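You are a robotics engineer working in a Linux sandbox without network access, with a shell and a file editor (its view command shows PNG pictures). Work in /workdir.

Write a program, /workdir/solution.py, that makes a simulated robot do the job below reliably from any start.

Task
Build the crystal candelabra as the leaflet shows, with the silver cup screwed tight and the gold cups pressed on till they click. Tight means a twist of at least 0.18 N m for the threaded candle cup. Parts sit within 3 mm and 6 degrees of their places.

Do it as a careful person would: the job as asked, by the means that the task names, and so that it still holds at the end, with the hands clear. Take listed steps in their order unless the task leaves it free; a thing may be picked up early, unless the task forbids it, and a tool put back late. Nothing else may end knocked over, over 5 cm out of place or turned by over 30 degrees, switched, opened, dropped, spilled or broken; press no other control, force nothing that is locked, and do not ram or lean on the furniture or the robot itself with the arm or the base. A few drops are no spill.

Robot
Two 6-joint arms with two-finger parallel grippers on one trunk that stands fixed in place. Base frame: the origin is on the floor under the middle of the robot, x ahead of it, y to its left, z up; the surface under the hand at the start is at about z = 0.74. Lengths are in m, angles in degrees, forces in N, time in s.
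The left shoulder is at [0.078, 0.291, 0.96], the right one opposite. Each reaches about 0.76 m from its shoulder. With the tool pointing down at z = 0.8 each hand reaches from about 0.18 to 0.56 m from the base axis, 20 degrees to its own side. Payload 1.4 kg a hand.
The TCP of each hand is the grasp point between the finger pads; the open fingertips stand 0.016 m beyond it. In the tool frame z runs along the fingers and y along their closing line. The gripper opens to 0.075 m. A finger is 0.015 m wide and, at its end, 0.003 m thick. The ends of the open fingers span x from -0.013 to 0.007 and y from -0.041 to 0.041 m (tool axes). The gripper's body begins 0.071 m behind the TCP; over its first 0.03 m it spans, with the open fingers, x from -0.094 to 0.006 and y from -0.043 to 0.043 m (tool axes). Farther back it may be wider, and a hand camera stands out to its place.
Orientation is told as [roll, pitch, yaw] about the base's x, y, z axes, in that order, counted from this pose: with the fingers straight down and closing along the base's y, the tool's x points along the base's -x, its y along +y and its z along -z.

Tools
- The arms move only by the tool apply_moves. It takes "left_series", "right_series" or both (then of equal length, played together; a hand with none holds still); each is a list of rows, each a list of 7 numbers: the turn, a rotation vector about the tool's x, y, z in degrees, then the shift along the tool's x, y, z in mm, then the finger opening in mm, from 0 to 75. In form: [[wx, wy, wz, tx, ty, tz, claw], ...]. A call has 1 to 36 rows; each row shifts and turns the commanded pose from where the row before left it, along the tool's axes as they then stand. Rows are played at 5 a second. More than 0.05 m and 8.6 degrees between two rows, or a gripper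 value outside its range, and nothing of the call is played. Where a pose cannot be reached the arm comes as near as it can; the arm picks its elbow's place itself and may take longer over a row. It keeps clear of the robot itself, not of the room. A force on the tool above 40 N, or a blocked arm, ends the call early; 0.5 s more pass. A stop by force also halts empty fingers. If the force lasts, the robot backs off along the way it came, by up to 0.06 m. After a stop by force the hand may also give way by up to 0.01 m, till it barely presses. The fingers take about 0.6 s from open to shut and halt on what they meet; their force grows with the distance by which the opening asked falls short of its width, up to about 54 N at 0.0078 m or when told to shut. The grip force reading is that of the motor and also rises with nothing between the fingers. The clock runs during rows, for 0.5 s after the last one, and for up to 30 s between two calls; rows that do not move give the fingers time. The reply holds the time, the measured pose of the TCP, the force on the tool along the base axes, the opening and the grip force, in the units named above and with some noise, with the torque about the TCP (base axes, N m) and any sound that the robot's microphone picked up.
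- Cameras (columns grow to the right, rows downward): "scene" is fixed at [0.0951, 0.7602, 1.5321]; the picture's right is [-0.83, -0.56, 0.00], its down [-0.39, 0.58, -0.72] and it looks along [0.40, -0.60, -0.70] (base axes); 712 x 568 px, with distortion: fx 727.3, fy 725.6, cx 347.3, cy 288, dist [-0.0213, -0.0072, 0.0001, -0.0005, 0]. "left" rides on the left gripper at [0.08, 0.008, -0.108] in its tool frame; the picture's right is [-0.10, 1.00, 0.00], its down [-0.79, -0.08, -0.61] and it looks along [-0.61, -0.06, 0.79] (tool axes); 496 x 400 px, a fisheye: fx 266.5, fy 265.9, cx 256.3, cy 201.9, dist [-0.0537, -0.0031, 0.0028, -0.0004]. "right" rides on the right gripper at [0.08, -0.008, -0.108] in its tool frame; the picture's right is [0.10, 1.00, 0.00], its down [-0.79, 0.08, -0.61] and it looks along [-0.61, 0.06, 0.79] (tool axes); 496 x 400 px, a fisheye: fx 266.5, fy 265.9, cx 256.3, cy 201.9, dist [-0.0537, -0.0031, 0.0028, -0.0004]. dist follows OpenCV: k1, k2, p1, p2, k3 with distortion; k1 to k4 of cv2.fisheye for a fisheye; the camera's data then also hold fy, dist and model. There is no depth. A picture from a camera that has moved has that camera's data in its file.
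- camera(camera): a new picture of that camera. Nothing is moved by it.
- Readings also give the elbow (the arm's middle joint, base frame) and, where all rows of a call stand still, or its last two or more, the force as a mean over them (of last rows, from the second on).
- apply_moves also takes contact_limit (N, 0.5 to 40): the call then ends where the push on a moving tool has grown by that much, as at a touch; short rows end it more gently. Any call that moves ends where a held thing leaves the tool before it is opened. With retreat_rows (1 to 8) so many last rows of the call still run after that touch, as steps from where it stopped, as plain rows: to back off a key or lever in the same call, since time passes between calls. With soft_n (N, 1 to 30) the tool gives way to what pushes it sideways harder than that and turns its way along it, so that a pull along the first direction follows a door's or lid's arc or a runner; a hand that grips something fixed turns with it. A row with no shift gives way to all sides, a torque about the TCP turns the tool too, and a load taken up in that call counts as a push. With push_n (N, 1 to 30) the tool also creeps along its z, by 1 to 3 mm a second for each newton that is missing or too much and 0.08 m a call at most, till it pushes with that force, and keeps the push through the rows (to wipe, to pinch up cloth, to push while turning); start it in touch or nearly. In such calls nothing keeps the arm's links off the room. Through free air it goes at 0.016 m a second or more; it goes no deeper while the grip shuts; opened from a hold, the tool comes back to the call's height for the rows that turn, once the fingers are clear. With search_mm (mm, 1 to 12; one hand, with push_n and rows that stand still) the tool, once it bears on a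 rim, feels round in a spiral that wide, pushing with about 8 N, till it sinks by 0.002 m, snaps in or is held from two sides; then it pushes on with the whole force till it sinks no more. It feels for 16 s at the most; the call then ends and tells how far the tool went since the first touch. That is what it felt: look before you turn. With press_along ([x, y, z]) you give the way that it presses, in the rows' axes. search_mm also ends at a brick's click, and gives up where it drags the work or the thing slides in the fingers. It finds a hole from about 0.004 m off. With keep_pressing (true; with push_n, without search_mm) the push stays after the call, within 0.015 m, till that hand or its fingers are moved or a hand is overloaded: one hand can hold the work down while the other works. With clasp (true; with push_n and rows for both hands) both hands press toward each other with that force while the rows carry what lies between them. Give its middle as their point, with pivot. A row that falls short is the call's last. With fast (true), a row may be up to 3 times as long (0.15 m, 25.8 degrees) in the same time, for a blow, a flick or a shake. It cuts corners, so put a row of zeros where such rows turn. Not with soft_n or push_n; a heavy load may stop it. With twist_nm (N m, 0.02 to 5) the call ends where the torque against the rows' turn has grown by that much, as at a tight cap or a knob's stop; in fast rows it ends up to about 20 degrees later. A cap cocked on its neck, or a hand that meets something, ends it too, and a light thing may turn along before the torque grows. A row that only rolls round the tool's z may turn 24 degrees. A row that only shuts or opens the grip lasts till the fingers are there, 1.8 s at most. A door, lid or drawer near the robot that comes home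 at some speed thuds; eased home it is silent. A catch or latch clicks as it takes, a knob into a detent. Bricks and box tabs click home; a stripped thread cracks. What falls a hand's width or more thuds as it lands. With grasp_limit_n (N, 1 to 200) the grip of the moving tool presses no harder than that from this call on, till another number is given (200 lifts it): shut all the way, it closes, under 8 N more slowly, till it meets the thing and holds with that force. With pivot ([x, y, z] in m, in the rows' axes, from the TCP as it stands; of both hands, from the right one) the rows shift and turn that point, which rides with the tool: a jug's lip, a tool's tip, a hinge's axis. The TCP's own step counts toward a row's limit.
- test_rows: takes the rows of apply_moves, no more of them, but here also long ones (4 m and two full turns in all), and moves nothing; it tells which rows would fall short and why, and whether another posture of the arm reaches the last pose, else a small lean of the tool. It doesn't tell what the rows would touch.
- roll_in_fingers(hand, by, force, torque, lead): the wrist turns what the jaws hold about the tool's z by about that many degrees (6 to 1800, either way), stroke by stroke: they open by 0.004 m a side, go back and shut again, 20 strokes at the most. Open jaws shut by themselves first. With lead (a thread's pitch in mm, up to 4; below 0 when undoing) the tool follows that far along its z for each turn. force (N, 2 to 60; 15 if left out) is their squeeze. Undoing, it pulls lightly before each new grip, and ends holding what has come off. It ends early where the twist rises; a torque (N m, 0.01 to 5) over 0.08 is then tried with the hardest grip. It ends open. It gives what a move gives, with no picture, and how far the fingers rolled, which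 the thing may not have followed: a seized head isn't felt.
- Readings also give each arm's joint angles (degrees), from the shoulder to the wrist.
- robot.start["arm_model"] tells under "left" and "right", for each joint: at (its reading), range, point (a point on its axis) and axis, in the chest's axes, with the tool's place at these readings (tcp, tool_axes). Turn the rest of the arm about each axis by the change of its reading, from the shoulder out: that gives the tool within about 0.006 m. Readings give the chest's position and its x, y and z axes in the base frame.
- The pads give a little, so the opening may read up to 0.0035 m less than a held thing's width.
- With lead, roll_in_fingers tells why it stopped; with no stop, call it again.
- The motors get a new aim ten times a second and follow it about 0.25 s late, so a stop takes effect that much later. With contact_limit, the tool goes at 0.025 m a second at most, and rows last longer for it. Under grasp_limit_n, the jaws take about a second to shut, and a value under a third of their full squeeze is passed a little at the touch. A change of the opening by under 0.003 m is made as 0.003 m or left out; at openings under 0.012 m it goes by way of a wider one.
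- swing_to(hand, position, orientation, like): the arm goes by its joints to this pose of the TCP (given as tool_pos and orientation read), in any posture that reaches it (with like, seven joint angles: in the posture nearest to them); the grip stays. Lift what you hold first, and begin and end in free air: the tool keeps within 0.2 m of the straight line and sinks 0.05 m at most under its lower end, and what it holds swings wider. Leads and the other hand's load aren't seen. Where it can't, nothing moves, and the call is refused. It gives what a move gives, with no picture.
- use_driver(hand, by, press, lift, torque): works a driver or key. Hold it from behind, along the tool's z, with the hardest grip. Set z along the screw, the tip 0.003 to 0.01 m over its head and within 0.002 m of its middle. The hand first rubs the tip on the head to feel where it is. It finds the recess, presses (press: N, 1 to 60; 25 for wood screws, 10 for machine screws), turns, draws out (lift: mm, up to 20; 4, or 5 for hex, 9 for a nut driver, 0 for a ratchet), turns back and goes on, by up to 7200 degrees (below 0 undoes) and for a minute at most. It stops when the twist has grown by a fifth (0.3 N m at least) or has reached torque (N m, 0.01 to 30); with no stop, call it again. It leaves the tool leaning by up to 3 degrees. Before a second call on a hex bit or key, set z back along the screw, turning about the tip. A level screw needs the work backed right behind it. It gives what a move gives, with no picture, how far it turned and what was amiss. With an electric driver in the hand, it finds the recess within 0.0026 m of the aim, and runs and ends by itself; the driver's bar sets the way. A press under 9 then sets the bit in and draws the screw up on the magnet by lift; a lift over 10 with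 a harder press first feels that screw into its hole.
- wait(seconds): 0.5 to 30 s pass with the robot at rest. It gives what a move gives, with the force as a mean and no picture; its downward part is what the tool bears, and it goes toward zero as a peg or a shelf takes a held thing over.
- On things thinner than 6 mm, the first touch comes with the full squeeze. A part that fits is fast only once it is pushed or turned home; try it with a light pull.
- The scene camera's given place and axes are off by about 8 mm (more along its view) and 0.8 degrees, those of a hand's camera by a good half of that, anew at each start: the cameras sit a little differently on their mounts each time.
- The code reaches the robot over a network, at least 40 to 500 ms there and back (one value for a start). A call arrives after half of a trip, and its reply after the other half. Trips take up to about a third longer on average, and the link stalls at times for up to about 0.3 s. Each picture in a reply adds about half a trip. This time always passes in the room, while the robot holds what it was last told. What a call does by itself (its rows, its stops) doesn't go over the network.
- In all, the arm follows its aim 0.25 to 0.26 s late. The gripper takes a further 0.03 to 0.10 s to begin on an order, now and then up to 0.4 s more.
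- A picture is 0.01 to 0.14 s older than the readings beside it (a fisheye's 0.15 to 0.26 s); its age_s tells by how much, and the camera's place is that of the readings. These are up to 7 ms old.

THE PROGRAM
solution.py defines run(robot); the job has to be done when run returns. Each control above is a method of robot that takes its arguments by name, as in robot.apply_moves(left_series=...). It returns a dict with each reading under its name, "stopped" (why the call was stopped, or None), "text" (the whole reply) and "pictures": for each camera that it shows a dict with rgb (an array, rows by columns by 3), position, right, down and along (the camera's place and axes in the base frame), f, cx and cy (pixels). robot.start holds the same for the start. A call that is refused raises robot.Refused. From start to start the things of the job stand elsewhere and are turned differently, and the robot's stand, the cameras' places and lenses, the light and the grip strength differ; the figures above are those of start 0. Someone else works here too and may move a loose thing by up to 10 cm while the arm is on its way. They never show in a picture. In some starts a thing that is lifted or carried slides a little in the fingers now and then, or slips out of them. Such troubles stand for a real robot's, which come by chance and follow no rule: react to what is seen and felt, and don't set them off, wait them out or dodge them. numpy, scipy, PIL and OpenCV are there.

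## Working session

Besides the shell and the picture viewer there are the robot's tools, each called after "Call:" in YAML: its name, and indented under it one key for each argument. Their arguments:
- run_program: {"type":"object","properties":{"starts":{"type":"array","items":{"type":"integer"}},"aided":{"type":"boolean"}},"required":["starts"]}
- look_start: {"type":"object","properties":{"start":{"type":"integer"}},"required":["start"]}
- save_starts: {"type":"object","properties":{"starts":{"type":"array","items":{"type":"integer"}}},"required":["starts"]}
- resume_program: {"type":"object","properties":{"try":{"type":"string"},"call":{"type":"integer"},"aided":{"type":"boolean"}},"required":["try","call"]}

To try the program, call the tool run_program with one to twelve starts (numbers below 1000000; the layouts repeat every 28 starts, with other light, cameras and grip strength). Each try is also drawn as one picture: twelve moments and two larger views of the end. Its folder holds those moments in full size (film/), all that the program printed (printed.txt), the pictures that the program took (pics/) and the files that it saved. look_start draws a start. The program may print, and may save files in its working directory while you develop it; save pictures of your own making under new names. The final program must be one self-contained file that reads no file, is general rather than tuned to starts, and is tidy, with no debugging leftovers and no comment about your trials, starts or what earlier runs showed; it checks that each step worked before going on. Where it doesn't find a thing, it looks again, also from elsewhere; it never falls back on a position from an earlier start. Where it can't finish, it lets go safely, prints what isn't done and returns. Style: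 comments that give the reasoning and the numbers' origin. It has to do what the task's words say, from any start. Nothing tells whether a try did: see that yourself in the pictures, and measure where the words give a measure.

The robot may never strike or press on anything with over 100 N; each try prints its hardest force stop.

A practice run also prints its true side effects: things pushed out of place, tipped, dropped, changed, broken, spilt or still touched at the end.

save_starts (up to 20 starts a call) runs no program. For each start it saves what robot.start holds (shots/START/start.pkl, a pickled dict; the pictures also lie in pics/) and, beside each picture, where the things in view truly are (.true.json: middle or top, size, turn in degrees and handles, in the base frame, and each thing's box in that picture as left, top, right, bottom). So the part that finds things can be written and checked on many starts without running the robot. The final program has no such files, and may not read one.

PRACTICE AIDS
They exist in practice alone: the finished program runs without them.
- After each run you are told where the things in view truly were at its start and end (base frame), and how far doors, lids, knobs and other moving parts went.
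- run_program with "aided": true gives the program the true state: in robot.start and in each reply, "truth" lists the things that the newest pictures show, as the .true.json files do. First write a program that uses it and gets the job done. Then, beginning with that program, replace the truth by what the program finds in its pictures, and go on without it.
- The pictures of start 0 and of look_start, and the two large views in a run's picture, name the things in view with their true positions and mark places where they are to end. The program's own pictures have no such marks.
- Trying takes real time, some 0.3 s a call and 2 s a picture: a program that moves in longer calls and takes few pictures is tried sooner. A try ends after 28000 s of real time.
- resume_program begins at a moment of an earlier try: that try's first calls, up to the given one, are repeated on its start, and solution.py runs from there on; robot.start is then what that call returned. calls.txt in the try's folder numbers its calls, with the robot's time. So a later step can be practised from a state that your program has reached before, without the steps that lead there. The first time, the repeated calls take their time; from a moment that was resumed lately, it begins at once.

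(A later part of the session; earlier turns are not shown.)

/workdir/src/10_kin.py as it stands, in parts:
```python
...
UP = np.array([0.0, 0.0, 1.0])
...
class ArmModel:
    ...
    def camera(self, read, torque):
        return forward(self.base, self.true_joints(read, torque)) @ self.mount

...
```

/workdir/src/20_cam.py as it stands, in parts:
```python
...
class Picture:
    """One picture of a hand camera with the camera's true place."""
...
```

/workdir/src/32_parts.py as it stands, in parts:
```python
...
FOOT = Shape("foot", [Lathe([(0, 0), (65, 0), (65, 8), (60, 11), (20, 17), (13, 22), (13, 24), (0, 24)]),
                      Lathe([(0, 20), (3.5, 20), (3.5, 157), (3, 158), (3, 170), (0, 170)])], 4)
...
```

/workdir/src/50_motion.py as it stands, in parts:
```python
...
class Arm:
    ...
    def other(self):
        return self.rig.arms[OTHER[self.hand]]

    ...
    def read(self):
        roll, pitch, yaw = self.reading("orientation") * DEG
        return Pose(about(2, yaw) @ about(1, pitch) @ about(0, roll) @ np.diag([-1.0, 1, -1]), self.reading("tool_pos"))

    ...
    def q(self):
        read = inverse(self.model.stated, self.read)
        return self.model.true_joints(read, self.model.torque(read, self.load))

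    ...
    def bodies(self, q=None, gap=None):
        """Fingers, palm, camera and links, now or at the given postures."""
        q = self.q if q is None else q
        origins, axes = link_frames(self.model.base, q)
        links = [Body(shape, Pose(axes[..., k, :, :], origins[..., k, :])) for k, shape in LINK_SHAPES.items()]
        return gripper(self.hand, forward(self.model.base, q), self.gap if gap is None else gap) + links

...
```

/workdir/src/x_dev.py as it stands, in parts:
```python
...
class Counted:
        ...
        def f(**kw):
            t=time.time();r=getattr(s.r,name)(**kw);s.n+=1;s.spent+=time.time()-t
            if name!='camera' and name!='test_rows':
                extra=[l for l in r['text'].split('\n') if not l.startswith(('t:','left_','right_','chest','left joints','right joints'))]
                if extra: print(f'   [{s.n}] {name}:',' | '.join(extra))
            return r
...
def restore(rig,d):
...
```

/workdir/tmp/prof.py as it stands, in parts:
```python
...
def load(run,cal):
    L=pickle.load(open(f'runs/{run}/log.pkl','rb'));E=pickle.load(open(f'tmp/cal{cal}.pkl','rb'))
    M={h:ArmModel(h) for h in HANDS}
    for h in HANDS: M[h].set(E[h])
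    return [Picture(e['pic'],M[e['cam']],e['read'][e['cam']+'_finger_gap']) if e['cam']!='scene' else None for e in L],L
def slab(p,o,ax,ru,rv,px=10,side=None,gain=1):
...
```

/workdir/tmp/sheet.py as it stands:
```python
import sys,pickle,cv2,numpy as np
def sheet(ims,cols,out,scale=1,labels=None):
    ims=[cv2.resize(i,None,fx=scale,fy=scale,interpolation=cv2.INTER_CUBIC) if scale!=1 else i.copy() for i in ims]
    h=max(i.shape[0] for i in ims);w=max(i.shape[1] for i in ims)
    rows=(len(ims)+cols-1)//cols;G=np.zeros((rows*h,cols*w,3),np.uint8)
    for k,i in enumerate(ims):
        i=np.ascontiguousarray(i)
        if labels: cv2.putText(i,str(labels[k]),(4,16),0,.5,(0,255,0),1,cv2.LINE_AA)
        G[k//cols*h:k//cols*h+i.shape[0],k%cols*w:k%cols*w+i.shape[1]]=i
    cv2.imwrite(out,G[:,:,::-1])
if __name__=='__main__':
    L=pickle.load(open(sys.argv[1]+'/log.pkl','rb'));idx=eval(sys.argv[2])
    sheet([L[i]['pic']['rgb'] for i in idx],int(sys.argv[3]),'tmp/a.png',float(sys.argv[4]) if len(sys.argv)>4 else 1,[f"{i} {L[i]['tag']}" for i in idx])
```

```bash
cd /workdir && cat src/60_rig.py src/65_skills.py
```

```text
# ======================================================================================
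# The robot with what it knows of the table, and its skills
# ======================================================================================

class Part(Body):
    """A part of the kit."""

    def __init__(self, shape, pose):
        super().__init__(shape, pose)
        self.built = False

    def __str__(self):
        return self.shape.name


class Rig:
    def __init__(self, robot):
        self.robot, self.reading = robot, robot.start
        self.arms = {hand: Arm(self, hand) for hand in HANDS}
        self.parts, self.clutter = [], np.zeros((0, 3))

    def call(self, control, **arguments):
        self.reading = getattr(self.robot, control)(**arguments)
        for arm in self.arms.values():
            if arm.held:
                arm.held.pose = arm.tool @ arm.grip
        return self.reading["stopped"]

    def picture(self, arm):
        data = self.robot.camera(camera=arm.hand)["pictures"][arm.hand]
        return Picture(data, arm.model, arm.gap, arm.other.bodies(), arm.load)

    def others(self, *parts):
        return [part for part in self.parts if part not in parts]

    def obstacles(self, arm=None, but=()):
        """What stands on the table and, for a given arm, the other arm too."""
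        bodies = self.others(*but, *[a.held for a in self.arms.values()])
        if arm:
            bodies += arm.other.bodies() + [part for part in [arm.other.held] if part and part not in but]
        return Obstacles([self.clutter] + [body.dots() for body in bodies])

    def park(self, arm):
        side = SIDE[arm.hand]
        rest = arm.joints(Pose(attitude(10 * DEG * side, 25 * DEG), [0.33, 0.38 * side, 1.03]))
        if np.abs(arm.q - rest).max() > 3 * DEG:
            arm.follow(arm.route(rest, self.obstacles(arm)))

    def travel(self, arm, q):
        """Take an arm to a posture; the other one steps aside if it is in the way."""
        obstacles = self.obstacles(arm)
        near = Obstacles([body.dots() for body in arm.other.bodies()])
        if not arm.other.held and min(near.gap(b, 0.03).min() for b in arm.bodies(joint_line(arm.q, q, 0.03))) < 0.02:
            self.park(arm.other)
            obstacles = self.obstacles(arm)
        arm.follow(arm.route(q, obstacles))

    # ---- taking things -----------------------------------------------------------------

    def grip_costs(self, arm, grip, tools, obstacles, spare, ways, floor=1.5 * MM):
        """The cost of reaching each tool pose with the fingers open by `spare` more than the grip needs.

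        `ways` are offsets (poses x ways x 3) from which the hand may come. Returns costs and the best offsets.
        """
        cost, best = strain(arm, arm.joints(tools)), ways[:, 0].copy()
        opening = min(grip.width + spare, 75 * MM)
        bodies = gripper(arm.hand, tools, opening)
        cost[np.minimum(height(bodies[0]), height(bodies[1])) < floor] = np.inf
        cost += crowding(height(bodies[3]) - 2 * MM) + crowding(height(bodies[2]))
        live = np.nonzero(np.isfinite(cost))[0]
        if len(live):
            cost[live] += crowding(arm.clearance(arm.joints(tools[live]), obstacles, opening, within=9 * MM, table=False))
            live = live[np.isfinite(cost[live])]
        if len(live):
            shifts = ways[live, :, None] * np.array([0.25, 0.6, 1])[:, None]
            q = arm.joints(Pose(tools.R[live, None, None], tools.p[live, None, None] + shifts))
            trip = strain(arm, q).max(2)
            ok = np.isfinite(trip)
            if ok.any():
                clear = arm.clearance(q[ok].reshape(-1, 6), obstacles, opening, within=9 * MM, table=False)
                trip[ok] += crowding(clear).reshape(-1, 3).max(1)
            trip += 0.05 * np.arange(trip.shape[1])
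            cost[live] += 0.5 * trip.min(1)
            best[live] = ways[live, trip.argmin(1)]
        return cost, best

    def way_to_take(self, arm, part, grip, obstacles):
        """The cheapest way for an arm to take a part with this grip: cost, tool pose, where it comes from."""
        tools = part.pose @ spins_of(part.shape) @ grip.tool
        ways = unit(np.stack([UP - tools.axis, 0 * tools.p + UP, -tools.axis], 1)) * 40 * MM
        cost, ways = self.grip_costs(arm, grip, tools, obstacles, SPARE, ways)
        # The fingers should close level, and the wrist be turned no further than need be.
        cost += 6 * np.abs(tools.R[:, 2, 1]) + 0.15 * np.nan_to_num(arm.joints(tools)[:, 4:] ** 2).sum(1)
        best = np.argmin(cost)
        return cost[best], tools[best], ways[best]

    def way_to_put(self, arm, grip, seats, obstacles, rise=30 * MM):
        """The cheapest of the part's end poses for this grip: cost and that pose."""
        tools = seats @ grip.tool
        cost, _ = self.grip_costs(arm, grip, tools, obstacles, 10 * MM, 0 * tools.p[:, None] + UP * rise)
        cost += 0.4 * np.nan_to_num(arm.joints(tools)[:, 4:] ** 2).sum(1)
        best = np.argmin(cost)
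        return cost[best], seats[best]

    def refit(self, part, pictures, shift, turn_=0.0):
        """Find a part that rests on the table again, near where it was."""
        guess = Guess([part], freedom([shift, shift, 1 * MM], 0, turn_))
        others = self.others(part)
        search(guess, pictures, others, scatter(guess, 500), 1)
        fit([guess], pictures, others)
        return guess

    def take(self, arm, part, grip, force):
        _, tool, way = self.way_to_take(arm, part, grip, self.obstacles())
        arm.claw = min(grip.width + SPARE, 75 * MM)
        self.travel(arm, arm.joints(tool.shifted(way)))
        before = part.pose
        round_ = part.shape is not CROSS_ARM and part.pose.axis[2] > 0.9
        guess = self.refit(part, [self.picture(arm)], 3 * MM, 0 if round_ else 4 * DEG)
        tool = part.pose @ before.inv() @ tool
        arm.settle(tool.shifted(way * 0.5), 2 * MM, 1)
        arm.glide(tool)
        arm.settle(tool, 1.2 * MM)
        self.close_on(arm, part, grip, force)
        arm.glide(arm.tool.shifted(UP * 30 * MM), load=arm.weight())

    def close_on(self, arm, part, grip, force):
        arm.set_claw(0, grasp_limit_n=force)
        if not -4 * MM < arm.gap - grip.width < 2.5 * MM:
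            raise Trouble(f"the fingers closed to {arm.gap / MM:.1f} mm on the {part}")
        # The pads square the part up and centre it.
        held = arm.tool.inv() @ part.pose
        place = held @ (np.array(HOLDS[part.shape][grip.hold][0]) * MM)
        across = held.R @ grip.tool.R[:, 1] if part.shape is CROSS_ARM else unit(np.eye(3)[1] - held.axis * held.axis[1])
        across = across * np.sign(across[1])
        arm.held, arm.grip, arm.way = part, held.turned(swing(across, np.eye(3)[1]), place).shifted([0, -place[1], 0]), grip
        part.pose = arm.tool @ arm.grip

    def held_guess(self, arm, loose=1.0):
        """The part in the fingers can slide between the pads and swivel about the closing line."""
        tool = arm.tool
        sizes = np.r_[1 * DEG, 4 * DEG * loose, 1 * DEG, 1.5 * MM * loose, 0.7 * MM, 1.5 * MM * loose]
        return Guess([arm.held], np.kron(np.eye(2), tool.R) * sizes, tool @ arm.way.spot)

    def see_held(self, arm, pictures, loose=1.0):
        guess, others = self.held_guess(arm, loose), self.others(arm.held)
        search(guess, pictures, others, scatter(guess, 600), 1)
        fit([guess], pictures, others, play=0.3 if len(pictures) == 1 else 2)
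        arm.grip = arm.tool.inv() @ arm.held.pose
        return guess

    def let_go(self, arm, spare=10 * MM):
        if norm(arm.load[:3]) > 1:
            arm.glide(arm.tool, load=arm.weight(0))
        part, arm.held = arm.held, None
        arm.set_claw(min(arm.gap + spare + 2 * MM, 75 * MM))
        return part

    def back_off(self, arm, far=35 * MM):
        """Draw the open hand out along whichever line leaves most room."""
        tool, obstacles = arm.tool, self.obstacles(arm)
        level = unit(tool.axis * [1, 1, 0] - 0.01 * tool.R[:, 0])
        ways = unit(np.array([-tool.axis, UP - tool.axis, UP, -level, 0.3 * UP - level])) * far
        q = arm.joints(tool.shifted(ways[:, None] * np.array([0.2, 0.45, 0.7, 1])[:, None]))
        reach = (arm.model.slack(q) > 1 * DEG).all(1)
        room = np.full(len(ways), -1.0)
        room[reach] = np.log(np.maximum(arm.clearance(q[reach].reshape(-1, 6), obstacles), 1e-4) / 1e-4).reshape(-1, 4).sum(1)
        arm.glide(tool.shifted(ways[np.argmax(room)]), load=NO_LOAD)

    # ---- looking -----------------------------------------------------------------------

    def viewpoint(self, arm, spot, merit, far=(0.14, 0.24), obstacles=None, hiding=(), spots=None):
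        """A posture from which the arm's camera sees a spot; `merit` rates the directions toward the camera."""
        random, count = np.random.default_rng(1), 6000
        out = unit(random.normal(size=(count, 3)))
        out[:, 2] = np.abs(out[:, 2]) * 1.15 - 0.15
        out, distance = unit(out), random.uniform(*far, count)
        # The spot is to lie in the half of the picture that the fingers leave free.
        tilt = about(0, random.uniform(8, 26, count) * DEG) @ about(1, random.uniform(-35, 35, count) * DEG)
        down = unit(np.cross(out, random.normal(size=(count, 3))))
        R = np.stack([np.cross(down, -out), down, -out], -1) @ tilt.swapaxes(1, 2)
        q = arm.joints(Pose(R, spot + out * distance[:, None]) @ arm.model.mount.inv())
        cost = strain(arm, q) - merit(out) + 6 * distance + 0.5 * np.nan_to_num(norm((q - arm.q) * JOINT_LEVERS))
        order = np.argsort(cost)[:np.isfinite(cost).sum()]
        obstacles, spots = obstacles or self.obstacles(arm), np.array([spot] if spots is None else spots)
        for some in np.array_split(order, max(1, len(order) // 25)):
            for k in some[arm.clearance(q[some], obstacles, cargo=arm.cargo) > 22 * MM]:
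                if hidden(spots, spot + out[k] * distance[k], hiding).mean() < 0.3:
                    return q[k]
        raise Trouble(f"the {arm.hand} camera has no view of the work")


SPARE = 16 * MM


def scatter(guess, count):
    """States to try for a guess, spread over some two sigmas."""
    return guess.state + np.r_[np.zeros((1, len(guess.state))),
                               np.random.default_rng(0).normal(size=(count, len(guess.state)))]


class Fitter(Rig):
    """Brings parts from the table to their seats."""

    def put_costs(self, arm, part, seats, pitch, holds):
        """The grips with which an arm can set a part at one of the seats, cheapest first."""
        obstacles, found = self.obstacles(but=[part]), []
        wish = {g: g.cost + (wrap(g.pitch - pitch) / (25 * DEG)) ** 2 * 0.5 for g in grips_of(part.shape) if g.hold in holds}
        for grip in sorted(wish, key=wish.get):
            if wish[grip] < 4 and grip.fits:
                cost, _ = self.way_to_put(arm, grip, seats, obstacles)
                if np.isfinite(cost):
                    found.append((cost + wish[grip], grip))
        return sorted(found, key=lambda f: f[0])

    def take_costs(self, arm, part):
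        obstacles = self.obstacles()
        costs = {g: self.way_to_take(arm, part, g, obstacles)[0] + g.cost for g in grips_of(part.shape) if g.fits}
        return {g: cost for g, cost in costs.items() if np.isfinite(cost)}

    def meetings(self, giver, tool, width, puts):
        """Ways for the other hand to take a part over (all in the part's frame): cost, grip, tool pose, approach."""
        hand = Obstacles([body.dots() for body in gripper(giver.hand, tool, width + 2 * MM)])
        found = []
        for cost, grip in puts[:24]:
            tools = spins_of(grip.shape) @ grip.tool
            path = Pose(tools.R[:, None], tools.p[:, None] - tools.axis[:, None] * np.array([0, 8, 18, 32])[:, None] * MM)
            path = Pose(path[...].R.reshape(-1, 3, 3), path.p.reshape(-1, 3))
            bodies = gripper(giver.other.hand, path, grip.width + 12 * MM)
            gaps = [hand.gap(body, 20 * MM).reshape(-1, 4).min(1) for body in bodies]
            room = np.minimum(np.minimum(*gaps[:2]), np.minimum(*gaps[2:]) - 10 * MM)
            costs = cost + crowding(room, 3 * MM) * 1.5
            found += [(c, grip, tools[k]) for k, c in enumerate(costs) if np.isfinite(c)]
        return sorted(found, key=lambda f: f[0])

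    def plan(self, part, seats, pitch, holds=(0,)):
        """Which arm takes a part, with which grip, and whether it hands the part over."""
        takes = {arm: self.take_costs(arm, part) for arm in self.arms.values()}
        puts = {arm: self.put_costs(arm, part, seats, pitch, holds) for arm in self.arms.values()}
        plans = [(takes[arm][grip] + cost, arm, grip, None) for arm in takes for cost, grip in puts[arm] if grip in takes[arm]]
        for arm in takes:
            for grip in sorted(takes[arm], key=takes[arm].get)[:14]:
                if puts[arm.other] and takes[arm][grip] + puts[arm.other][0][0] + HANDOVER < min([p[0] for p in plans] + [np.inf]):
                    for meeting in self.meetings(arm, grip.tool, grip.width, puts[arm.other])[:1]:
                        plans.append((takes[arm][grip] + meeting[0] + HANDOVER, arm, grip, puts[arm.other]))
        if not plans:
            raise Trouble(f"no hand can bring the {part} to its place")
        return min(plans, key=lambda p: p[0])

    def hand_over(self, giver, puts):
        taker, part, random = giver.other, giver.held, np.random.default_rng(2)
        meetings = self.meetings(giver, giver.grip.inv(), giver.gap, puts)[:60]
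        if not meetings:
            raise Trouble(f"no room for a second hand on the {part}")
        # Try the part in many places and attitudes in front of the chest.
        count = 40000
        which = random.integers(len(meetings), size=count)
        taking = Pose(np.array([m[2].R for m in meetings]), np.array([m[2].p for m in meetings]))[which]
        place = random.uniform([0.3, -0.25, 0.84], [0.52, 0.25, 1.08], (count, 3))
        R = attitude((-SIDE[taker.hand] * 50 + random.normal(0, 40, count)) * DEG, random.uniform(0, 120, count) * DEG,
                     random.uniform(-120, 120, count) * DEG)
        tools = Pose(R, place)
        qs = (taker.joints(tools), taker.joints(tools.shifted(-tools.axis * 32 * MM)),
              giver.joints(tools @ taking.inv() @ giver.grip.inv()))
        cost = (np.array([m[0] for m in meetings])[which] + strain(taker, qs[0]) + strain(taker, qs[1]) + strain(giver, qs[2])
                + 4 * place[:, 2] + 0.1 * np.nan_to_num(qs[0][:, 4:] ** 2 + qs[2][:, 4:] ** 2).sum(1)
                + 0.5 * np.nan_to_num(norm((qs[2] - giver.q) * JOINT_LEVERS)))
        for built in self.parts:
            cost += 0.2 * built.built * (norm(place[:, :2] - built.middle[:2]) < 0.09)
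        obstacles = self.obstacles()
        order = np.argsort(cost)[:min(400, np.isfinite(cost).sum())]
        order = order[np.minimum(taker.clearance(qs[1][order], obstacles), giver.clearance(qs[2][order], obstacles)) > 25 * MM]
        for k in order:
            links = Obstacles([body.dots() for body in giver.bodies(qs[2][k])[4:]])
            if taker.clearance(np.array([qs[0][k], qs[1][k]]), links).min() > 20 * MM:
                break
        else:
            raise Trouble(f"no place to hand the {part} over")
        _, grip, local = meetings[which[k]]
        self.travel(giver, qs[2][k])
        taker.claw = grip.width + 12 * MM
        tool = part.pose @ local
        self.travel(taker, taker.joints(tool.shifted(-tool.axis * 32 * MM)))
        self.see_held(giver, [self.picture(giver), self.picture(taker)])
        tool = part.pose @ local
        taker.glide(tool.shifted(-tool.axis * 16 * MM))
        taker.glide(tool)
        taker.settle(tool, 1.2 * MM)
        self.close_on(taker, part, grip, 20)
        giver.held = None
        giver.set_claw(giver.gap + 10 * MM)
        self.back_off(giver)
        taker.glide(taker.tool, load=taker.weight())
        self.see_held(taker, [self.picture(taker), self.picture(giver)])

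    def watch(self, arm, spot):
        """Put the other hand where it sees the spot from the side, square to this hand's line of sight."""
        own = unit(((arm.tool @ arm.model.mount).p - spot) * [1, 1, 0])

        def merit(out):
            return -4 * (out @ own) ** 2 - 6 * (out[:, 2] - 0.2) ** 2

        hiding = arm.bodies() + self.parts
        spots = spot + np.array([(x, y, 0) for x in (-9, 9) for y in (-9, 9)]) * MM
        self.travel(arm.other, self.viewpoint(arm.other, spot, merit, hiding=hiding, spots=spots))

    def aim_at(self, arm, host, mouth):
        """Look at the held part and at the place `mouth` (in the host's frame) with both cameras; returns that place."""
        pictures, part = [self.picture(arm), self.picture(arm.other)], arm.held
        stand_in = Body(host.shape, host.pose)
        guesses = [self.held_guess(arm), Guess([stand_in], freedom(1.2 * MM), host.pose @ mouth, 40 * MM)]
        others = self.others(part, host)
        for guess, other in zip(guesses, (stand_in, part)):
            search(guess, pictures, others + [other], scatter(guess, 400), 1)
        fit(guesses, pictures, others, play=2)
        arm.grip = arm.tool.inv() @ part.pose
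        return stand_in.pose @ mouth

    def upright_at(self, arm, place, up=UP):
        """The tool pose that holds the part upright with its lowest point at a place."""
        pose = arm.held.pose
        return Pose(swing(pose.axis, up) @ pose.R, place) @ arm.grip.inv()


HANDOVER = 1.5
```

```bash
cd /workdir && cat src/x_dev.py tmp/e8.py tmp/ck.py tmp/build.sh tmp/lib.py tmp/prof.py tmp/dbg.py tmp/lay.py; ls tmp runs
```

```text
# ---------------- development harness (never part of the final program) ----------------
import pickle, os, time, traceback
np.set_printoptions(precision=2,suppress=True,linewidth=170)
SHAPES={s.name:s for s in HOLDS}
class Counted:
    def __init__(s,robot,n=0): s.r,s.n,s.start,s.pics,s.spent=robot,n,robot.start,[],0.
    def __getattr__(s,name):
        if name=='Refused': return s.r.Refused
        def f(**kw):
            t=time.time();r=getattr(s.r,name)(**kw);s.n+=1;s.spent+=time.time()-t
            if name!='camera' and name!='test_rows':
                extra=[l for l in r['text'].split('\n') if not l.startswith(('t:','left_','right_','chest','left joints','right joints'))]
                if extra: print(f'   [{s.n}] {name}:',' | '.join(extra))
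            return r
        return f
def P2(p): return None if p is None else (p.R,p.p)
def snapshot(rig,**more):
    ix=lambda p:None if p is None else rig.parts.index(p)
    return dict(n=rig.robot.n,parts=[(p.shape.name,P2(p.pose),{k:v for k,v in vars(p).items() if k not in('shape','pose')}) for p in rig.parts],clutter=rig.clutter,
        arms={h:dict(err=a.model.errors,aim=P2(a.aim),claw=a.claw,load=a.load,held=ix(a.held),grip=P2(a.grip),way=grips_of(a.held.shape).index(a.way) if a.held else None) for h,a in rig.arms.items()},reading={k:v for k,v in rig.reading.items() if k not in('pictures','truth')},**more)
def restore(rig,d):
    rig.parts=[]
    for n,p,v in d['parts']: rig.parts.append(Part(SHAPES[n],Pose(*p)));vars(rig.parts[-1]).update(v)
    rig.clutter=d['clutter']
    if 'reading' in d: rig.reading=d['reading']
    for h,a in rig.arms.items():
        e=d['arms'][h];a.model.set(e['err'])
        if 'aim' in e:
            a.aim,a.claw,a.load=Pose(*e['aim']),e['claw'],e['load']
            if e['held'] is not None: a.held=rig.parts[e['held']];a.grip=Pose(*e['grip']);a.way=grips_of(a.held.shape)[e['way']]
    rig.robot.n=d.get('n',0)
def checkpoint(rig,name,**more):
    pickle.dump(snapshot(rig,**more),open(f'ck_{name}.pkl','wb'));print(f'== checkpoint {name} at call {rig.robot.n} t={rig.reading["t"]}')
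def overlay(p,bodies,others=(),size=400,zoom=None,centre=None,gain=1.3,draw=True):
    c=p.project(bodies[0].middle if centre is None else centre)
    r=zoom or min(150,max(14,1.25*bodies[0].shape.radius*p.focal[0]/norm(bodies[0].middle-p.camera.p)))
    k=size/(2*r);M=np.array([[-k,0,size/2+k*c[0]],[0,-k,size/2+k*c[1]]])
    im=cv2.warpAffine(np.clip(p.rgb*gain,0,255).astype('u1'),M,(size,size),flags=cv2.INTER_CUBIC)
    if draw:
        pts,t,w=visible_edges(bodies,p,list(others))
        for x in p.project(pts)@M[:,:2].T+M[:,2]: cv2.circle(im,(int(x[0]*8),int(x[1]*8)),5,(0,255,0),-1,cv2.LINE_AA,3)
    return im
DEV={'n':0,'rig':None}
_picture=Rig.picture
def picture(self,arm):
    data=self.robot.camera(camera=arm.hand)['pictures'][arm.hand]
    p=Picture(data,arm.model,arm.gap,arm.other.bodies(),arm.load);p.n=self.robot.n;DEV['rig']=self
    os.makedirs('raw',exist_ok=True)
    d=snapshot(self,data=data,hand=arm.hand);d['clutter']=None
    pickle.dump(d,open(f'raw/{p.n:04d}.pkl','wb'))
    return p
Rig.picture=picture
_fit=fit
def fit(guesses,pictures,others=(),**kw):
    out=_fit(guesses,pictures,others,**kw)
    if DEV['rig'] is not None and len(pictures)<=3 and not DEV.get('quiet'):
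        os.makedirs('dbg',exist_ok=True)
        print(f'   fit@{[p.n for p in pictures]}','; '.join(f"{g.bodies[0].shape.name} s={g.score:.2f} n={g.seen:.0f} d={(g.free@g.state)[3:]/MM} r={(g.free@g.state)[:3]/DEG}" for g in guesses))
        for p,nu in zip(pictures,out):
            keep=p.camera;p.camera=Pose(turn(-nu[:3])@keep.R,keep.p-nu[3:])
            im=overlay(p,[b for g in guesses for b in g.bodies],others,size=320,zoom=None if len(guesses)==1 else 65);p.camera=keep
            cv2.putText(im,f'{p.n} {p.hand[0]} '+' '.join(f'{g.score:.2f}' for g in guesses),(3,14),0,.5,(255,255,0),1,cv2.LINE_AA)
            DEV['n']+=1;cv2.imwrite(f'dbg/{p.n:04d}_{DEV["n"]:03d}.jpg',im[:,:,::-1],[1,93])
    return out

def jlag(a): return (inverse(a.model.stated,a.aim)-inverse(a.model.stated,a.command(a.q,a.load)))/DEG
def tell(a,tag): print(f'   {tag}: lag',a.lag[3:]/MM,'jlag',jlag(a),'tau',load_torque(a.model.base,a.q,a.load)[1:5],'F',a.reading('contact_force'),'gap',round(a.gap/MM,1))

def named(rig,shape): return [p for p in rig.parts if p.shape is shape and not p.built]
def bring(rig,part,host,seat,mouth,pitch,holds=(0,),yaws=None):
    seat,mouth=np.array(seat)*MM,np.array(mouth)*MM
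    seats=Pose(np.eye(3),host.pose@seat)@(SPINS if yaws is None else Pose(about(2,np.array(yaws)*DEG),np.zeros((len(yaws),3))))
    tops=seats.shifted(UP*(mouth[2]-seat[2]-6*MM)) if host.shape is FOOT and mouth[2]-seat[2]>.07 else seats
    t=time.process_time();cost,arm,grip,puts=rig.plan(part,tops,pitch*DEG,holds)
    print('PLAN',part,round(cost,2),arm.hand,grip.hold,round(grip.pitch/DEG),grip.spot/MM,bool(puts),round(time.process_time()-t,1))
    rig.take(arm,part,grip,60 if part.shape is CROSS_ARM else 20);tell(arm,'lifted');rig.see_held(arm,[rig.picture(arm)])
    if puts: rig.hand_over(arm,puts);arm=arm.other;print('   taken over',round(arm.way.pitch/DEG),arm.way.spot/MM)
    _,pose=rig.way_to_put(arm,arm.way,tops,rig.obstacles())
    tool=Pose(pose.R,host.pose@mouth+UP*18*MM)@arm.way.tool
    rig.travel(arm,arm.joints(tool));tell(arm,'above');rig.watch(arm,host.pose@mouth)
    tip=rig.aim_at(arm,host,mouth);arm.glide(rig.upright_at(arm,tip+UP*5*MM));tip=rig.aim_at(arm,host,mouth)
    for k in range(5):
        print('   off',(part.pose.p-tip)/MM)
        if norm((part.pose.p-tip)[:2])<.5*MM: break
        arm.glide(rig.upright_at(arm,tip+UP*max(2,4-k)*MM))
    return arm,tip,host.pose@seat
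def sink(rig,arm,tip,seat,first=5):
    part=arm.held;arm.glide(rig.upright_at(arm,tip-UP*first*MM),step=3*MM);print('   in',(part.pose.p-tip)/MM);tell(arm,'in')
    if part.pose.p[2]-tip[2]>-(first-3)*MM: raise Trouble('blocked')
    depths=np.linspace(part.pose.p[2],seat[2],30);tools=rig.upright_at(arm,tip*[1,1,0]).shifted(depths[:,None]*UP)
    q=arm.joints(tools);ok=(arm.clearance(q,rig.obstacles(arm),arm.gap+10*MM)>2.5*MM)&(arm.model.slack(q)>1*DEG);deep=depths[max(0,np.argmin(np.r_[ok,False])-1)]
    print('   can go to',(deep-seat[2])/MM,'above the seat')
    while part.pose.p[2]>deep+1.5*MM:
        z=part.pose.p[2];arm.glide(rig.upright_at(arm,np.r_[tip[:2],max(deep,z-30*MM)]),step=6*MM);print('   at',(part.pose.p-np.r_[tip[:2],seat[2]])/MM);tell(arm,'down')
        if part.pose.p[2]>z-1*MM: break
def done(rig,arm,seat):
    part=rig.let_go(arm);part.pose=Pose(swing(part.pose.axis,UP)@part.pose.R,seat);part.built=True;rig.back_off(arm)
    g=Guess([part],freedom([1*MM,1*MM,3*MM],3*DEG,3*DEG*(part.shape is CROSS_ARM)));P=[rig.picture(arm),rig.picture(arm.other)]
    search(g,P,rig.others(part),scatter(g,500),1);fit([g],P,rig.others(part));print('   SEATED',part,(part.pose.p-seat)/MM,round(angle_between(part.pose.axis,UP)/DEG,1),'z',round((part.pose.p[2]-TABLE)/MM,1))
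    return part
def run(robot):
    rig=Fitter(Counted(robot));restore(rig,pickle.load(open(CK,'rb')));L,R=rig.arms['left'],rig.arms['right']
    foot=[p for p in rig.parts if p.shape is FOOT][0];foot.built=True
    B=lambda s:[p for p in rig.parts if p.shape is s and p.built]
    def steps():
        yield 'ball1',named(rig,LARGE_BALL)[-1:],foot,(0,0,24),(0,0,170),48,{}
        yield 'ring',named(rig,RING),foot,(0,0,58),(0,0,170),42,{}
        yield 'ball2',named(rig,LARGE_BALL),foot,(0,0,72),(0,0,170),42,{}
        yield 'arm',named(rig,CROSS_ARM),foot,(0,0,106),(0,0,170),36,dict(yaws=[80,90,100,-80,-90,-100],holds=(0,1))
        A=B(CROSS_ARM)[0]
        for k,e in enumerate(sorted(EYES,key=lambda e:-(A.pose@(e*MM))[0])): yield f'drop{k}',sorted(named(rig,DROP),key=lambda p:p.middle[0]),A,e+[0,0,10-42],e+[0,0,10],40,{}
        yield 'small',named(rig,SMALL_BALL),foot,(0,0,118),(0,0,170),36,{}
        yield 'dish0',named(rig,DISH),foot,(0,0,148),(0,0,170),30,{}
        for k,e in enumerate(POSTS): yield f'dish{k+1}',named(rig,DISH),A,e+[0,0,27],e+[0,0,42],30,{}
    on=False
    for name,parts,host,seat,mouth,pitch,kw in steps():
        on=on or name==FIRST
        if not on: continue
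        try:
            print('#####',name);arm,tip,seat=bring(rig,parts[0],host,seat,mouth,pitch,**kw);sink(rig,arm,tip,seat);done(rig,arm,seat);checkpoint(rig,name)
        except Exception: traceback.print_exc(file=__import__('sys').stdout);break
        if name==LAST: break
    print('robot time spent',rig.robot.spent,time.process_time())
CK,FIRST,LAST='/workdir/runs/011_start0/ck_foot.pkl','ball1','arm'
#!/bin/bash
# build.sh [extra files...]: solution.py = numbered modules + extras
cd /workdir && cat src/[0-9]*.py "$@" > solution.py && python3 -c "compile(open('solution.py').read(),'s','exec')"
import glob,pickle,sys,time
sys.path.insert(0,'/workdir/tmp')
from sheet import sheet
for _f in sorted(glob.glob('/workdir/src/[0-9]*.py')): exec(compile(open(_f).read(),_f,'exec'))
np.set_printoptions(precision=2,suppress=True,linewidth=170)
def overlay(p,bodies,others=(),size=400,zoom=None,centre=None,gain=1.3,draw=True):
    """crop round the bodies with their model edges"""
    c=p.project(bodies[0].middle if centre is None else centre)
    r=zoom or max(14,1.25*bodies[0].shape.radius*p.focal[0]/norm(bodies[0].middle-p.camera.p))
    k=size/(2*r);M=np.array([[-k,0,size/2+k*c[0]],[0,-k,size/2+k*c[1]]])
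    im=cv2.warpAffine(np.clip(p.rgb*gain,0,255).astype('u1'),M,(size,size),flags=cv2.INTER_CUBIC)
    if draw:
        pts,t,w=visible_edges(bodies,p,list(others))
        for x in p.project(pts)@M[:,:2].T+M[:,2]: cv2.circle(im,(int(x[0]*8),int(x[1]*8)),8,(0,255,0),-1,cv2.LINE_AA,3)
    return im
import sys;sys.path.insert(0,'tmp')
from lib import *
def load(run,cal):
    L=pickle.load(open(f'runs/{run}/log.pkl','rb'));E=pickle.load(open(f'tmp/cal{cal}.pkl','rb'))
    M={h:ArmModel(h) for h in HANDS}
    for h in HANDS: M[h].set(E[h])
    return [Picture(e['pic'],M[e['cam']],e['read'][e['cam']+'_finger_gap']) if e['cam']!='scene' else None for e in L],L
def slab(p,o,ax,ru,rv,px=10,side=None,gain=1):
    o=np.array(o,float);ax=unit(np.array(ax,float));u=unit(np.cross(ax,p.camera.p-o)) if side is None else np.array(side,float)
    a=np.arange(ru[0],ru[1],1/px);b=np.arange(rv[1],rv[0],-1/px)
    m=p.project(o+a[None,:,None]*u*MM+b[:,None,None]*ax*MM).astype('f4');im=cv2.remap(p.rgb,m[...,0],m[...,1],cv2.INTER_CUBIC)
    im=np.clip(im*float(gain),0,255).astype('u1');st=5 if px>=8 else 10
    for v in range(-200,200,st):
        c=int(round((v-ru[0])*px));r=int(round((rv[1]-v)*px))
        if 0<=c<im.shape[1]: im[::6,c]=(255,0,0);cv2.putText(im,str(v),(c+1,im.shape[0]-4),0,.38,(0,255,255))
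        if 0<=r<im.shape[0]: im[r,::6]=(255,0,0);cv2.putText(im,str(v),(1,r-2),0,.38,(0,255,255))
    return im
NAMES={'candelabra foot':FOOT,'large crystal ball':LARGE_BALL,'spacer ring':RING,'cross arm':CROSS_ARM,'small crystal ball':SMALL_BALL,'drip dish':DISH,'taper candle':CANDLE,'crystal drop':DROP}
def truth_body(t):
    sh=NAMES.get(t['name'])
    if sh is None: return None
    R=about(2,t['yaw']*DEG)@about(1,t['tilt']*DEG)
    return Body(sh,Pose(R,np.array(t['centre'])-R@sh.middle))
def good_views(b,P,n=12):
    sc=[(visible_edges([b],p,[])[2].sum()/norm(p.camera.p-b.middle),i) for i,p in enumerate(P) if p is not None]
    return [P[i] for s,i in sorted(sc)[::-1][:n] if s>0]
def grid(*ns): return np.stack(np.meshgrid(*[np.linspace(-2,2,n) if n>1 else [0.] for n in ns],indexing='ij'),-1).reshape(-1,len(ns))
import sys,glob,cv2,os
from sheet import sheet
run=glob.glob(f'/workdir/runs/{sys.argv[1]}*')[0];a,b=(int(sys.argv[2]),int(sys.argv[3])) if len(sys.argv)>3 else (0,9999)
F=[f for f in sorted(glob.glob(run+'/dbg/*.jpg'),key=lambda f:int(f[:-4].split('_')[-1])) if a<=int(os.path.basename(f)[:4])<=b]
print(len(F));sheet([cv2.imread(f)[:,:,::-1] for f in F[:30]],6 if len(F)>4 else len(F),'/workdir/tmp/a.png')
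import json,pickle,numpy as np,collections
def things(s):
    T={}
    for c in ['scene','left','right']:
        for t in json.load(open(f'shots/{s}/pics/000_{c}.true.json'))['things']:
            T[(t['name'],tuple(t['centre']))]=t
    return list(T.values())
if __name__=='__main__':
  by=collections.defaultdict(list)
  for s in range(28):
    T=things(s)
    d=pickle.load(open(f'shots/{s}/start.pkl','rb'))
    g=lambda n:[t for t in T if t['name']==n]
    print(s,len(T),'foot',[(t['centre'],t['yaw']) for t in g('candelabra foot')],'arm',[(t['centre'][:2],t['yaw']) for t in g('cross arm')],'cam',np.round(d['pictures']['scene']['position'],2),round(d['pictures']['scene']['f']),d['pictures']['scene']['rgb'].shape[:2],round(d['pictures']['left']['f']),d['pictures']['left']['rgb'].shape[:2],d['pictures']['left']['model'],d['chest position'])
    for t in T: by[t['name']].append(t['centre']+[t['tilt']]+t['size'])
  for n,v in by.items():
    v=np.array(v);print(n,len(v),v.min(0),v.max(0))
runs:
003_start0
004_start0
005_start0
005_start1
005_start14
006_start0
007_start0
008_start0
009_start0
010_start0
011_start0
012_start0

tmp:
a.png
b.png
build.sh
cal0.pkl
cal1.pkl
cal14.pkl
camm.py
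ck.py
dbg.py
e2.py
e3.py
e4.py
e5.py
e6.py
e7.py
e8.py
errm.py
g0.png
g12.png
g16.png
g20.png
g24.png
g4.png
g8.png
kin0.py
lay.py
lib.py
prof.py
sfm.py
sheet.py
t.py
vox0.npy
vox75.npy
world0.pkl
world0.py
```

View /workdir/start0/pics/000_scene.png

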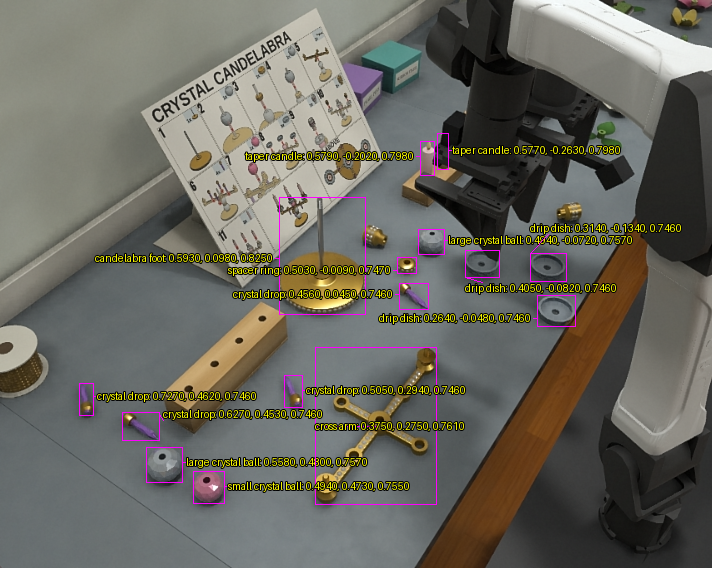

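```bash
cd /workdir && cat >> tmp/lib.py <<'EOF'
exec(open('/workdir/src/x_dev.py').read().split("DEV={")[0].split("def overlay")[0])
class _R:
    def __init__(s,reading): s.start=reading;s.n=0
def raw(run,n,cls=None):
    """rig and picture as they were at that picture of a dev run"""
    d=pickle.load(open(glob.glob(f'/workdir/runs/{run}*/raw/{n:04d}.pkl')[0],'rb'))
    if d['clutter'] is None: d['clutter']=np.zeros((0,3))
    rig=(cls or Fitter)(_R(d['reading']));restore(rig,d);a=rig.arms[d['hand']]
    p=Picture(d['data'],a.model,a.gap,a.other.bodies(),a.load);p.n=n
    return rig,p
def raws(run): return sorted(int(f[-8:-4]) for f in glob.glob(f'/workdir/runs/{run}*/raw/*.pkl'))
EOF
cat > tmp/t.py <<'EOF'
from prof import *
for n in raws('012'):
    r,p=raw('012',n); print(n,p.hand,[(h,str(a.held)) for h,a in r.arms.items() if a.held],(p.camera.p*1000).round())
EOF
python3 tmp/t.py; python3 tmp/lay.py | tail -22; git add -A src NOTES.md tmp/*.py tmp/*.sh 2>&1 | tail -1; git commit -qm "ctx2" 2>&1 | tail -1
```

```text
29 right [] [ 359. -147.  813.]
35 right [('right', 'large ball')] [ 373. -140.  804.]
38 right [('right', 'large ball')] [270. -82. 969.]
39 left [('right', 'large ball')] [231. 140. 937.]
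41 right [('right', 'large ball')] [269. -87. 953.]
42 left [('right', 'large ball')] [231. 140. 937.]
51 right [] [ 246. -130.  870.]
52 left [] [231. 140. 937.]
54 right [] [446.  61. 901.]
59 right [('right', 'spacer ring')] [450.  60. 889.]
62 right [('right', 'spacer ring')] [ 301.  -44. 1053.]
63 left [('right', 'spacer ring')] [231. 139. 937.]
65 right [('right', 'spacer ring')] [ 298.  -46. 1036.]
66 left [('right', 'spacer ring')] [231. 139. 937.]
75 right [] [299. -48. 986.]
76 left [] [232. 139. 937.]
80 left [] [412. 466. 826.]
85 left [('left', 'large ball')] [426. 473. 817.]
88 left [('left', 'large ball')] [258. 121. 981.]
89 right [('left', 'large ball')] [ 258. -101.  940.]
91 left [('left', 'large ball')] [259. 121. 959.]
92 right [('left', 'large ball')] [ 258. -101.  940.]
101 left [] [209. 153. 882.]
102 right [] [ 258. -101.  940.]
104 left [] [316. 287. 897.]
109 left [('left', 'cross arm')] [318. 288. 885.]
113 left [('left', 'cross arm')] [ 298.   50. 1049.]
114 right [('left', 'cross arm')] [ 264. -179.  975.]
116 left [('left', 'cross arm')] [ 297.   48. 1033.]
117 right [('left', 'cross arm')] [ 264. -179.  975.]
126 left [] [ 294.   49. 1015.]
127 right [] [ 264. -179.  976.]
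15 16 foot [([0.578, -0.078, 0.825], 6.0)] arm [([0.334, 0.184], 112.0)] cam [0.13 0.78 1.93] 764 (568, 712) 266 (400, 496) fisheye [0.0, -0.0, 0.96]
16 16 foot [([0.513, 0.015, 0.825], -88.0)] arm [([0.332, 0.244], -92.0)] cam [0.23 0.74 1.57] 586 (568, 712) 266 (400, 496) fisheye [0.0001, -0.0001, 0.9599]
17 16 foot [([0.523, 0.004, 0.825], -80.0)] arm [([0.386, 0.279], 92.0)] cam [0.1  0.81 1.91] 734 (568, 712) 266 (400, 496) fisheye [0.0, 0.0, 0.96]
18 16 foot [([0.458, 0.081, 0.825], -88.0)] arm [([0.286, 0.4], -92.0)] cam [0.08 1.11 1.73] 724 (568, 712) 266 (400, 496) fisheye [-0.0001, 0.0, 0.9601]
19 16 foot [([0.41, -0.06, 0.825], -90.0)] arm [([0.24, 0.07], 85.0)] cam [ 0.06 -1.02  1.7 ] 758 (568, 712) 266 (400, 496) fisheye [0.0001, 0.0001, 0.96]
20 16 foot [([0.459, -0.054, 0.825], -90.0)] arm [([0.307, 0.277], -82.0)] cam [ 0.24 -0.75  1.48] 717 (568, 712) 266 (400, 496) fisheye [-0.0001, 0.0, 0.9599]
21 16 foot [([0.431, -0.042, 0.825], 172.0)] arm [([0.292, 0.246], -91.0)] cam [-0.29 -1.28  1.79] 764 (568, 712) 266 (400, 496) fisheye [-0.0001, -0.0, 0.96]
22 16 foot [([0.509, 0.005, 0.825], -1.0)] arm [([0.366, 0.267], -82.0)] cam [0.1  0.57 1.61] 569 (568, 712) 266 (400, 496) fisheye [-0.0002, 0.0, 0.9598]
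23 16 foot [([0.466, -0.021, 0.825], -80.0)] arm [([0.313, 0.347], 84.0)] cam [ 0.08 -0.47  1.74] 453 (568, 712) 266 (400, 496) fisheye [-0.0002, 0.0, 0.9599]
24 16 foot [([0.559, -0.079, 0.825], 44.0)] arm [([0.356, 0.157], -88.0)] cam [ 0.21 -0.32  1.8 ] 580 (568, 712) 266 (400, 496) fisheye [0.0002, 0.0002, 0.9599]
25 16 foot [([0.521, -0.138, 0.825], 70.0)] arm [([0.397, 0.318], -96.0)] cam [ 0.23 -0.62  1.75] 481 (568, 712) 266 (400, 496) fisheye [0.0, -0.0001, 0.9599]
26 16 foot [([0.414, -0.031, 0.825], -137.0)] arm [([0.325, 0.225], -90.0)] cam [ 0.26 -0.92  1.11] 684 (568, 712) 266 (400, 496) fisheye [0.0, -0.0001, 0.9602]
27 16 foot [([0.561, 0.029, 0.825], 140.0)] arm [([0.345, 0.332], -89.0)] cam [0.09 0.79 1.51] 646 (568, 712) 266 (400, 496) fisheye [-0.0001, 0.0001, 0.9601]
candelabra foot 28 [ 0.33  -0.279  0.825  0.     0.132  0.132  0.17 ] [0.593 0.137 0.825 0.    0.132 0.132 0.17 ]
large crystal ball 56 [ 0.274 -0.215  0.757  0.     0.042  0.04   0.034] [0.776 0.567 0.757 0.    0.042 0.04  0.034]
spacer ring 28 [ 0.21  -0.205  0.747  0.     0.028  0.027  0.014] [0.648 0.568 0.747 0.    0.028 0.027 0.014]
cross arm 28 [0.24  0.07  0.761 0.    0.266 0.141 0.042] [0.397 0.4   0.761 0.    0.266 0.141 0.042]
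small crystal ball 28 [ 0.332 -0.036  0.755  0.     0.036  0.034  0.03 ] [0.721 0.521 0.755 0.    0.036 0.034 0.03 ]
drip dish 84 [ 0.207 -0.507  0.746  0.     0.054  0.054  0.012] [0.605 0.189 0.746 0.    0.054 0.054 0.012]
taper candle 84 [ 0.362 -0.446  0.798  0.     0.021  0.021  0.106] [ 0.64  -0.019  0.798  0.     0.021  0.021  0.106]
crystal drop 110 [ 2.54e-01 -1.34e-01  7.46e-01  8.40e+01  1.60e-02  1.60e-02  5.90e-02] [7.28e-01 5.46e-01 7.46e-01 8.50e+01 1.60e-02 1.60e-02 5.90e-02]
threaded candle cup 2 [ 4.28e-01 -2.61e-01  7.54e-01  9.00e+01  2.90e-02  2.90e-02  4.10e-02] [ 5.18e-01 -2.00e-01  7.54e-01  9.00e+01  2.90e-02  2.90e-02  4.10e-02]
bash: line 87: git: command not found
bash: line 87: git: command not found
```

```bash
cd /workdir && cat > tmp/t.py <<'EOF'
from prof import *
ims=[]
for n in (38,39,63,66,114,117):
    r,p=raw('012',n);foot=[q for q in r.parts if q.shape is FOOT][0]
    ims.append(slab(p,foot.pose.p,UP,(-25,25),(145,215),px=8,gain=1.4))
sheet(ims,3,'tmp/a.png')
EOF
python3 tmp/t.py; cat tmp/sheet.py
```

```text
import sys,pickle,cv2,numpy as np
def sheet(ims,cols,out,scale=1,labels=None):
    ims=[cv2.resize(i,None,fx=scale,fy=scale,interpolation=cv2.INTER_CUBIC) if scale!=1 else i.copy() for i in ims]
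    h=max(i.shape[0] for i in ims);w=max(i.shape[1] for i in ims)
    rows=(len(ims)+cols-1)//cols;G=np.zeros((rows*h,cols*w,3),np.uint8)
    for k,i in enumerate(ims):
        i=np.ascontiguousarray(i)
        if labels: cv2.putText(i,str(labels[k]),(4,16),0,.5,(0,255,0),1,cv2.LINE_AA)
        G[k//cols*h:k//cols*h+i.shape[0],k%cols*w:k%cols*w+i.shape[1]]=i
    cv2.imwrite(out,G[:,:,::-1])
if __name__=='__main__':
    L=pickle.load(open(sys.argv[1]+'/log.pkl','rb'));idx=eval(sys.argv[2])
    sheet([L[i]['pic']['rgb'] for i in idx],int(sys.argv[3]),'tmp/a.png',float(sys.argv[4]) if len(sys.argv)>4 else 1,[f"{i} {L[i]['tag']}" for i in idx])
```

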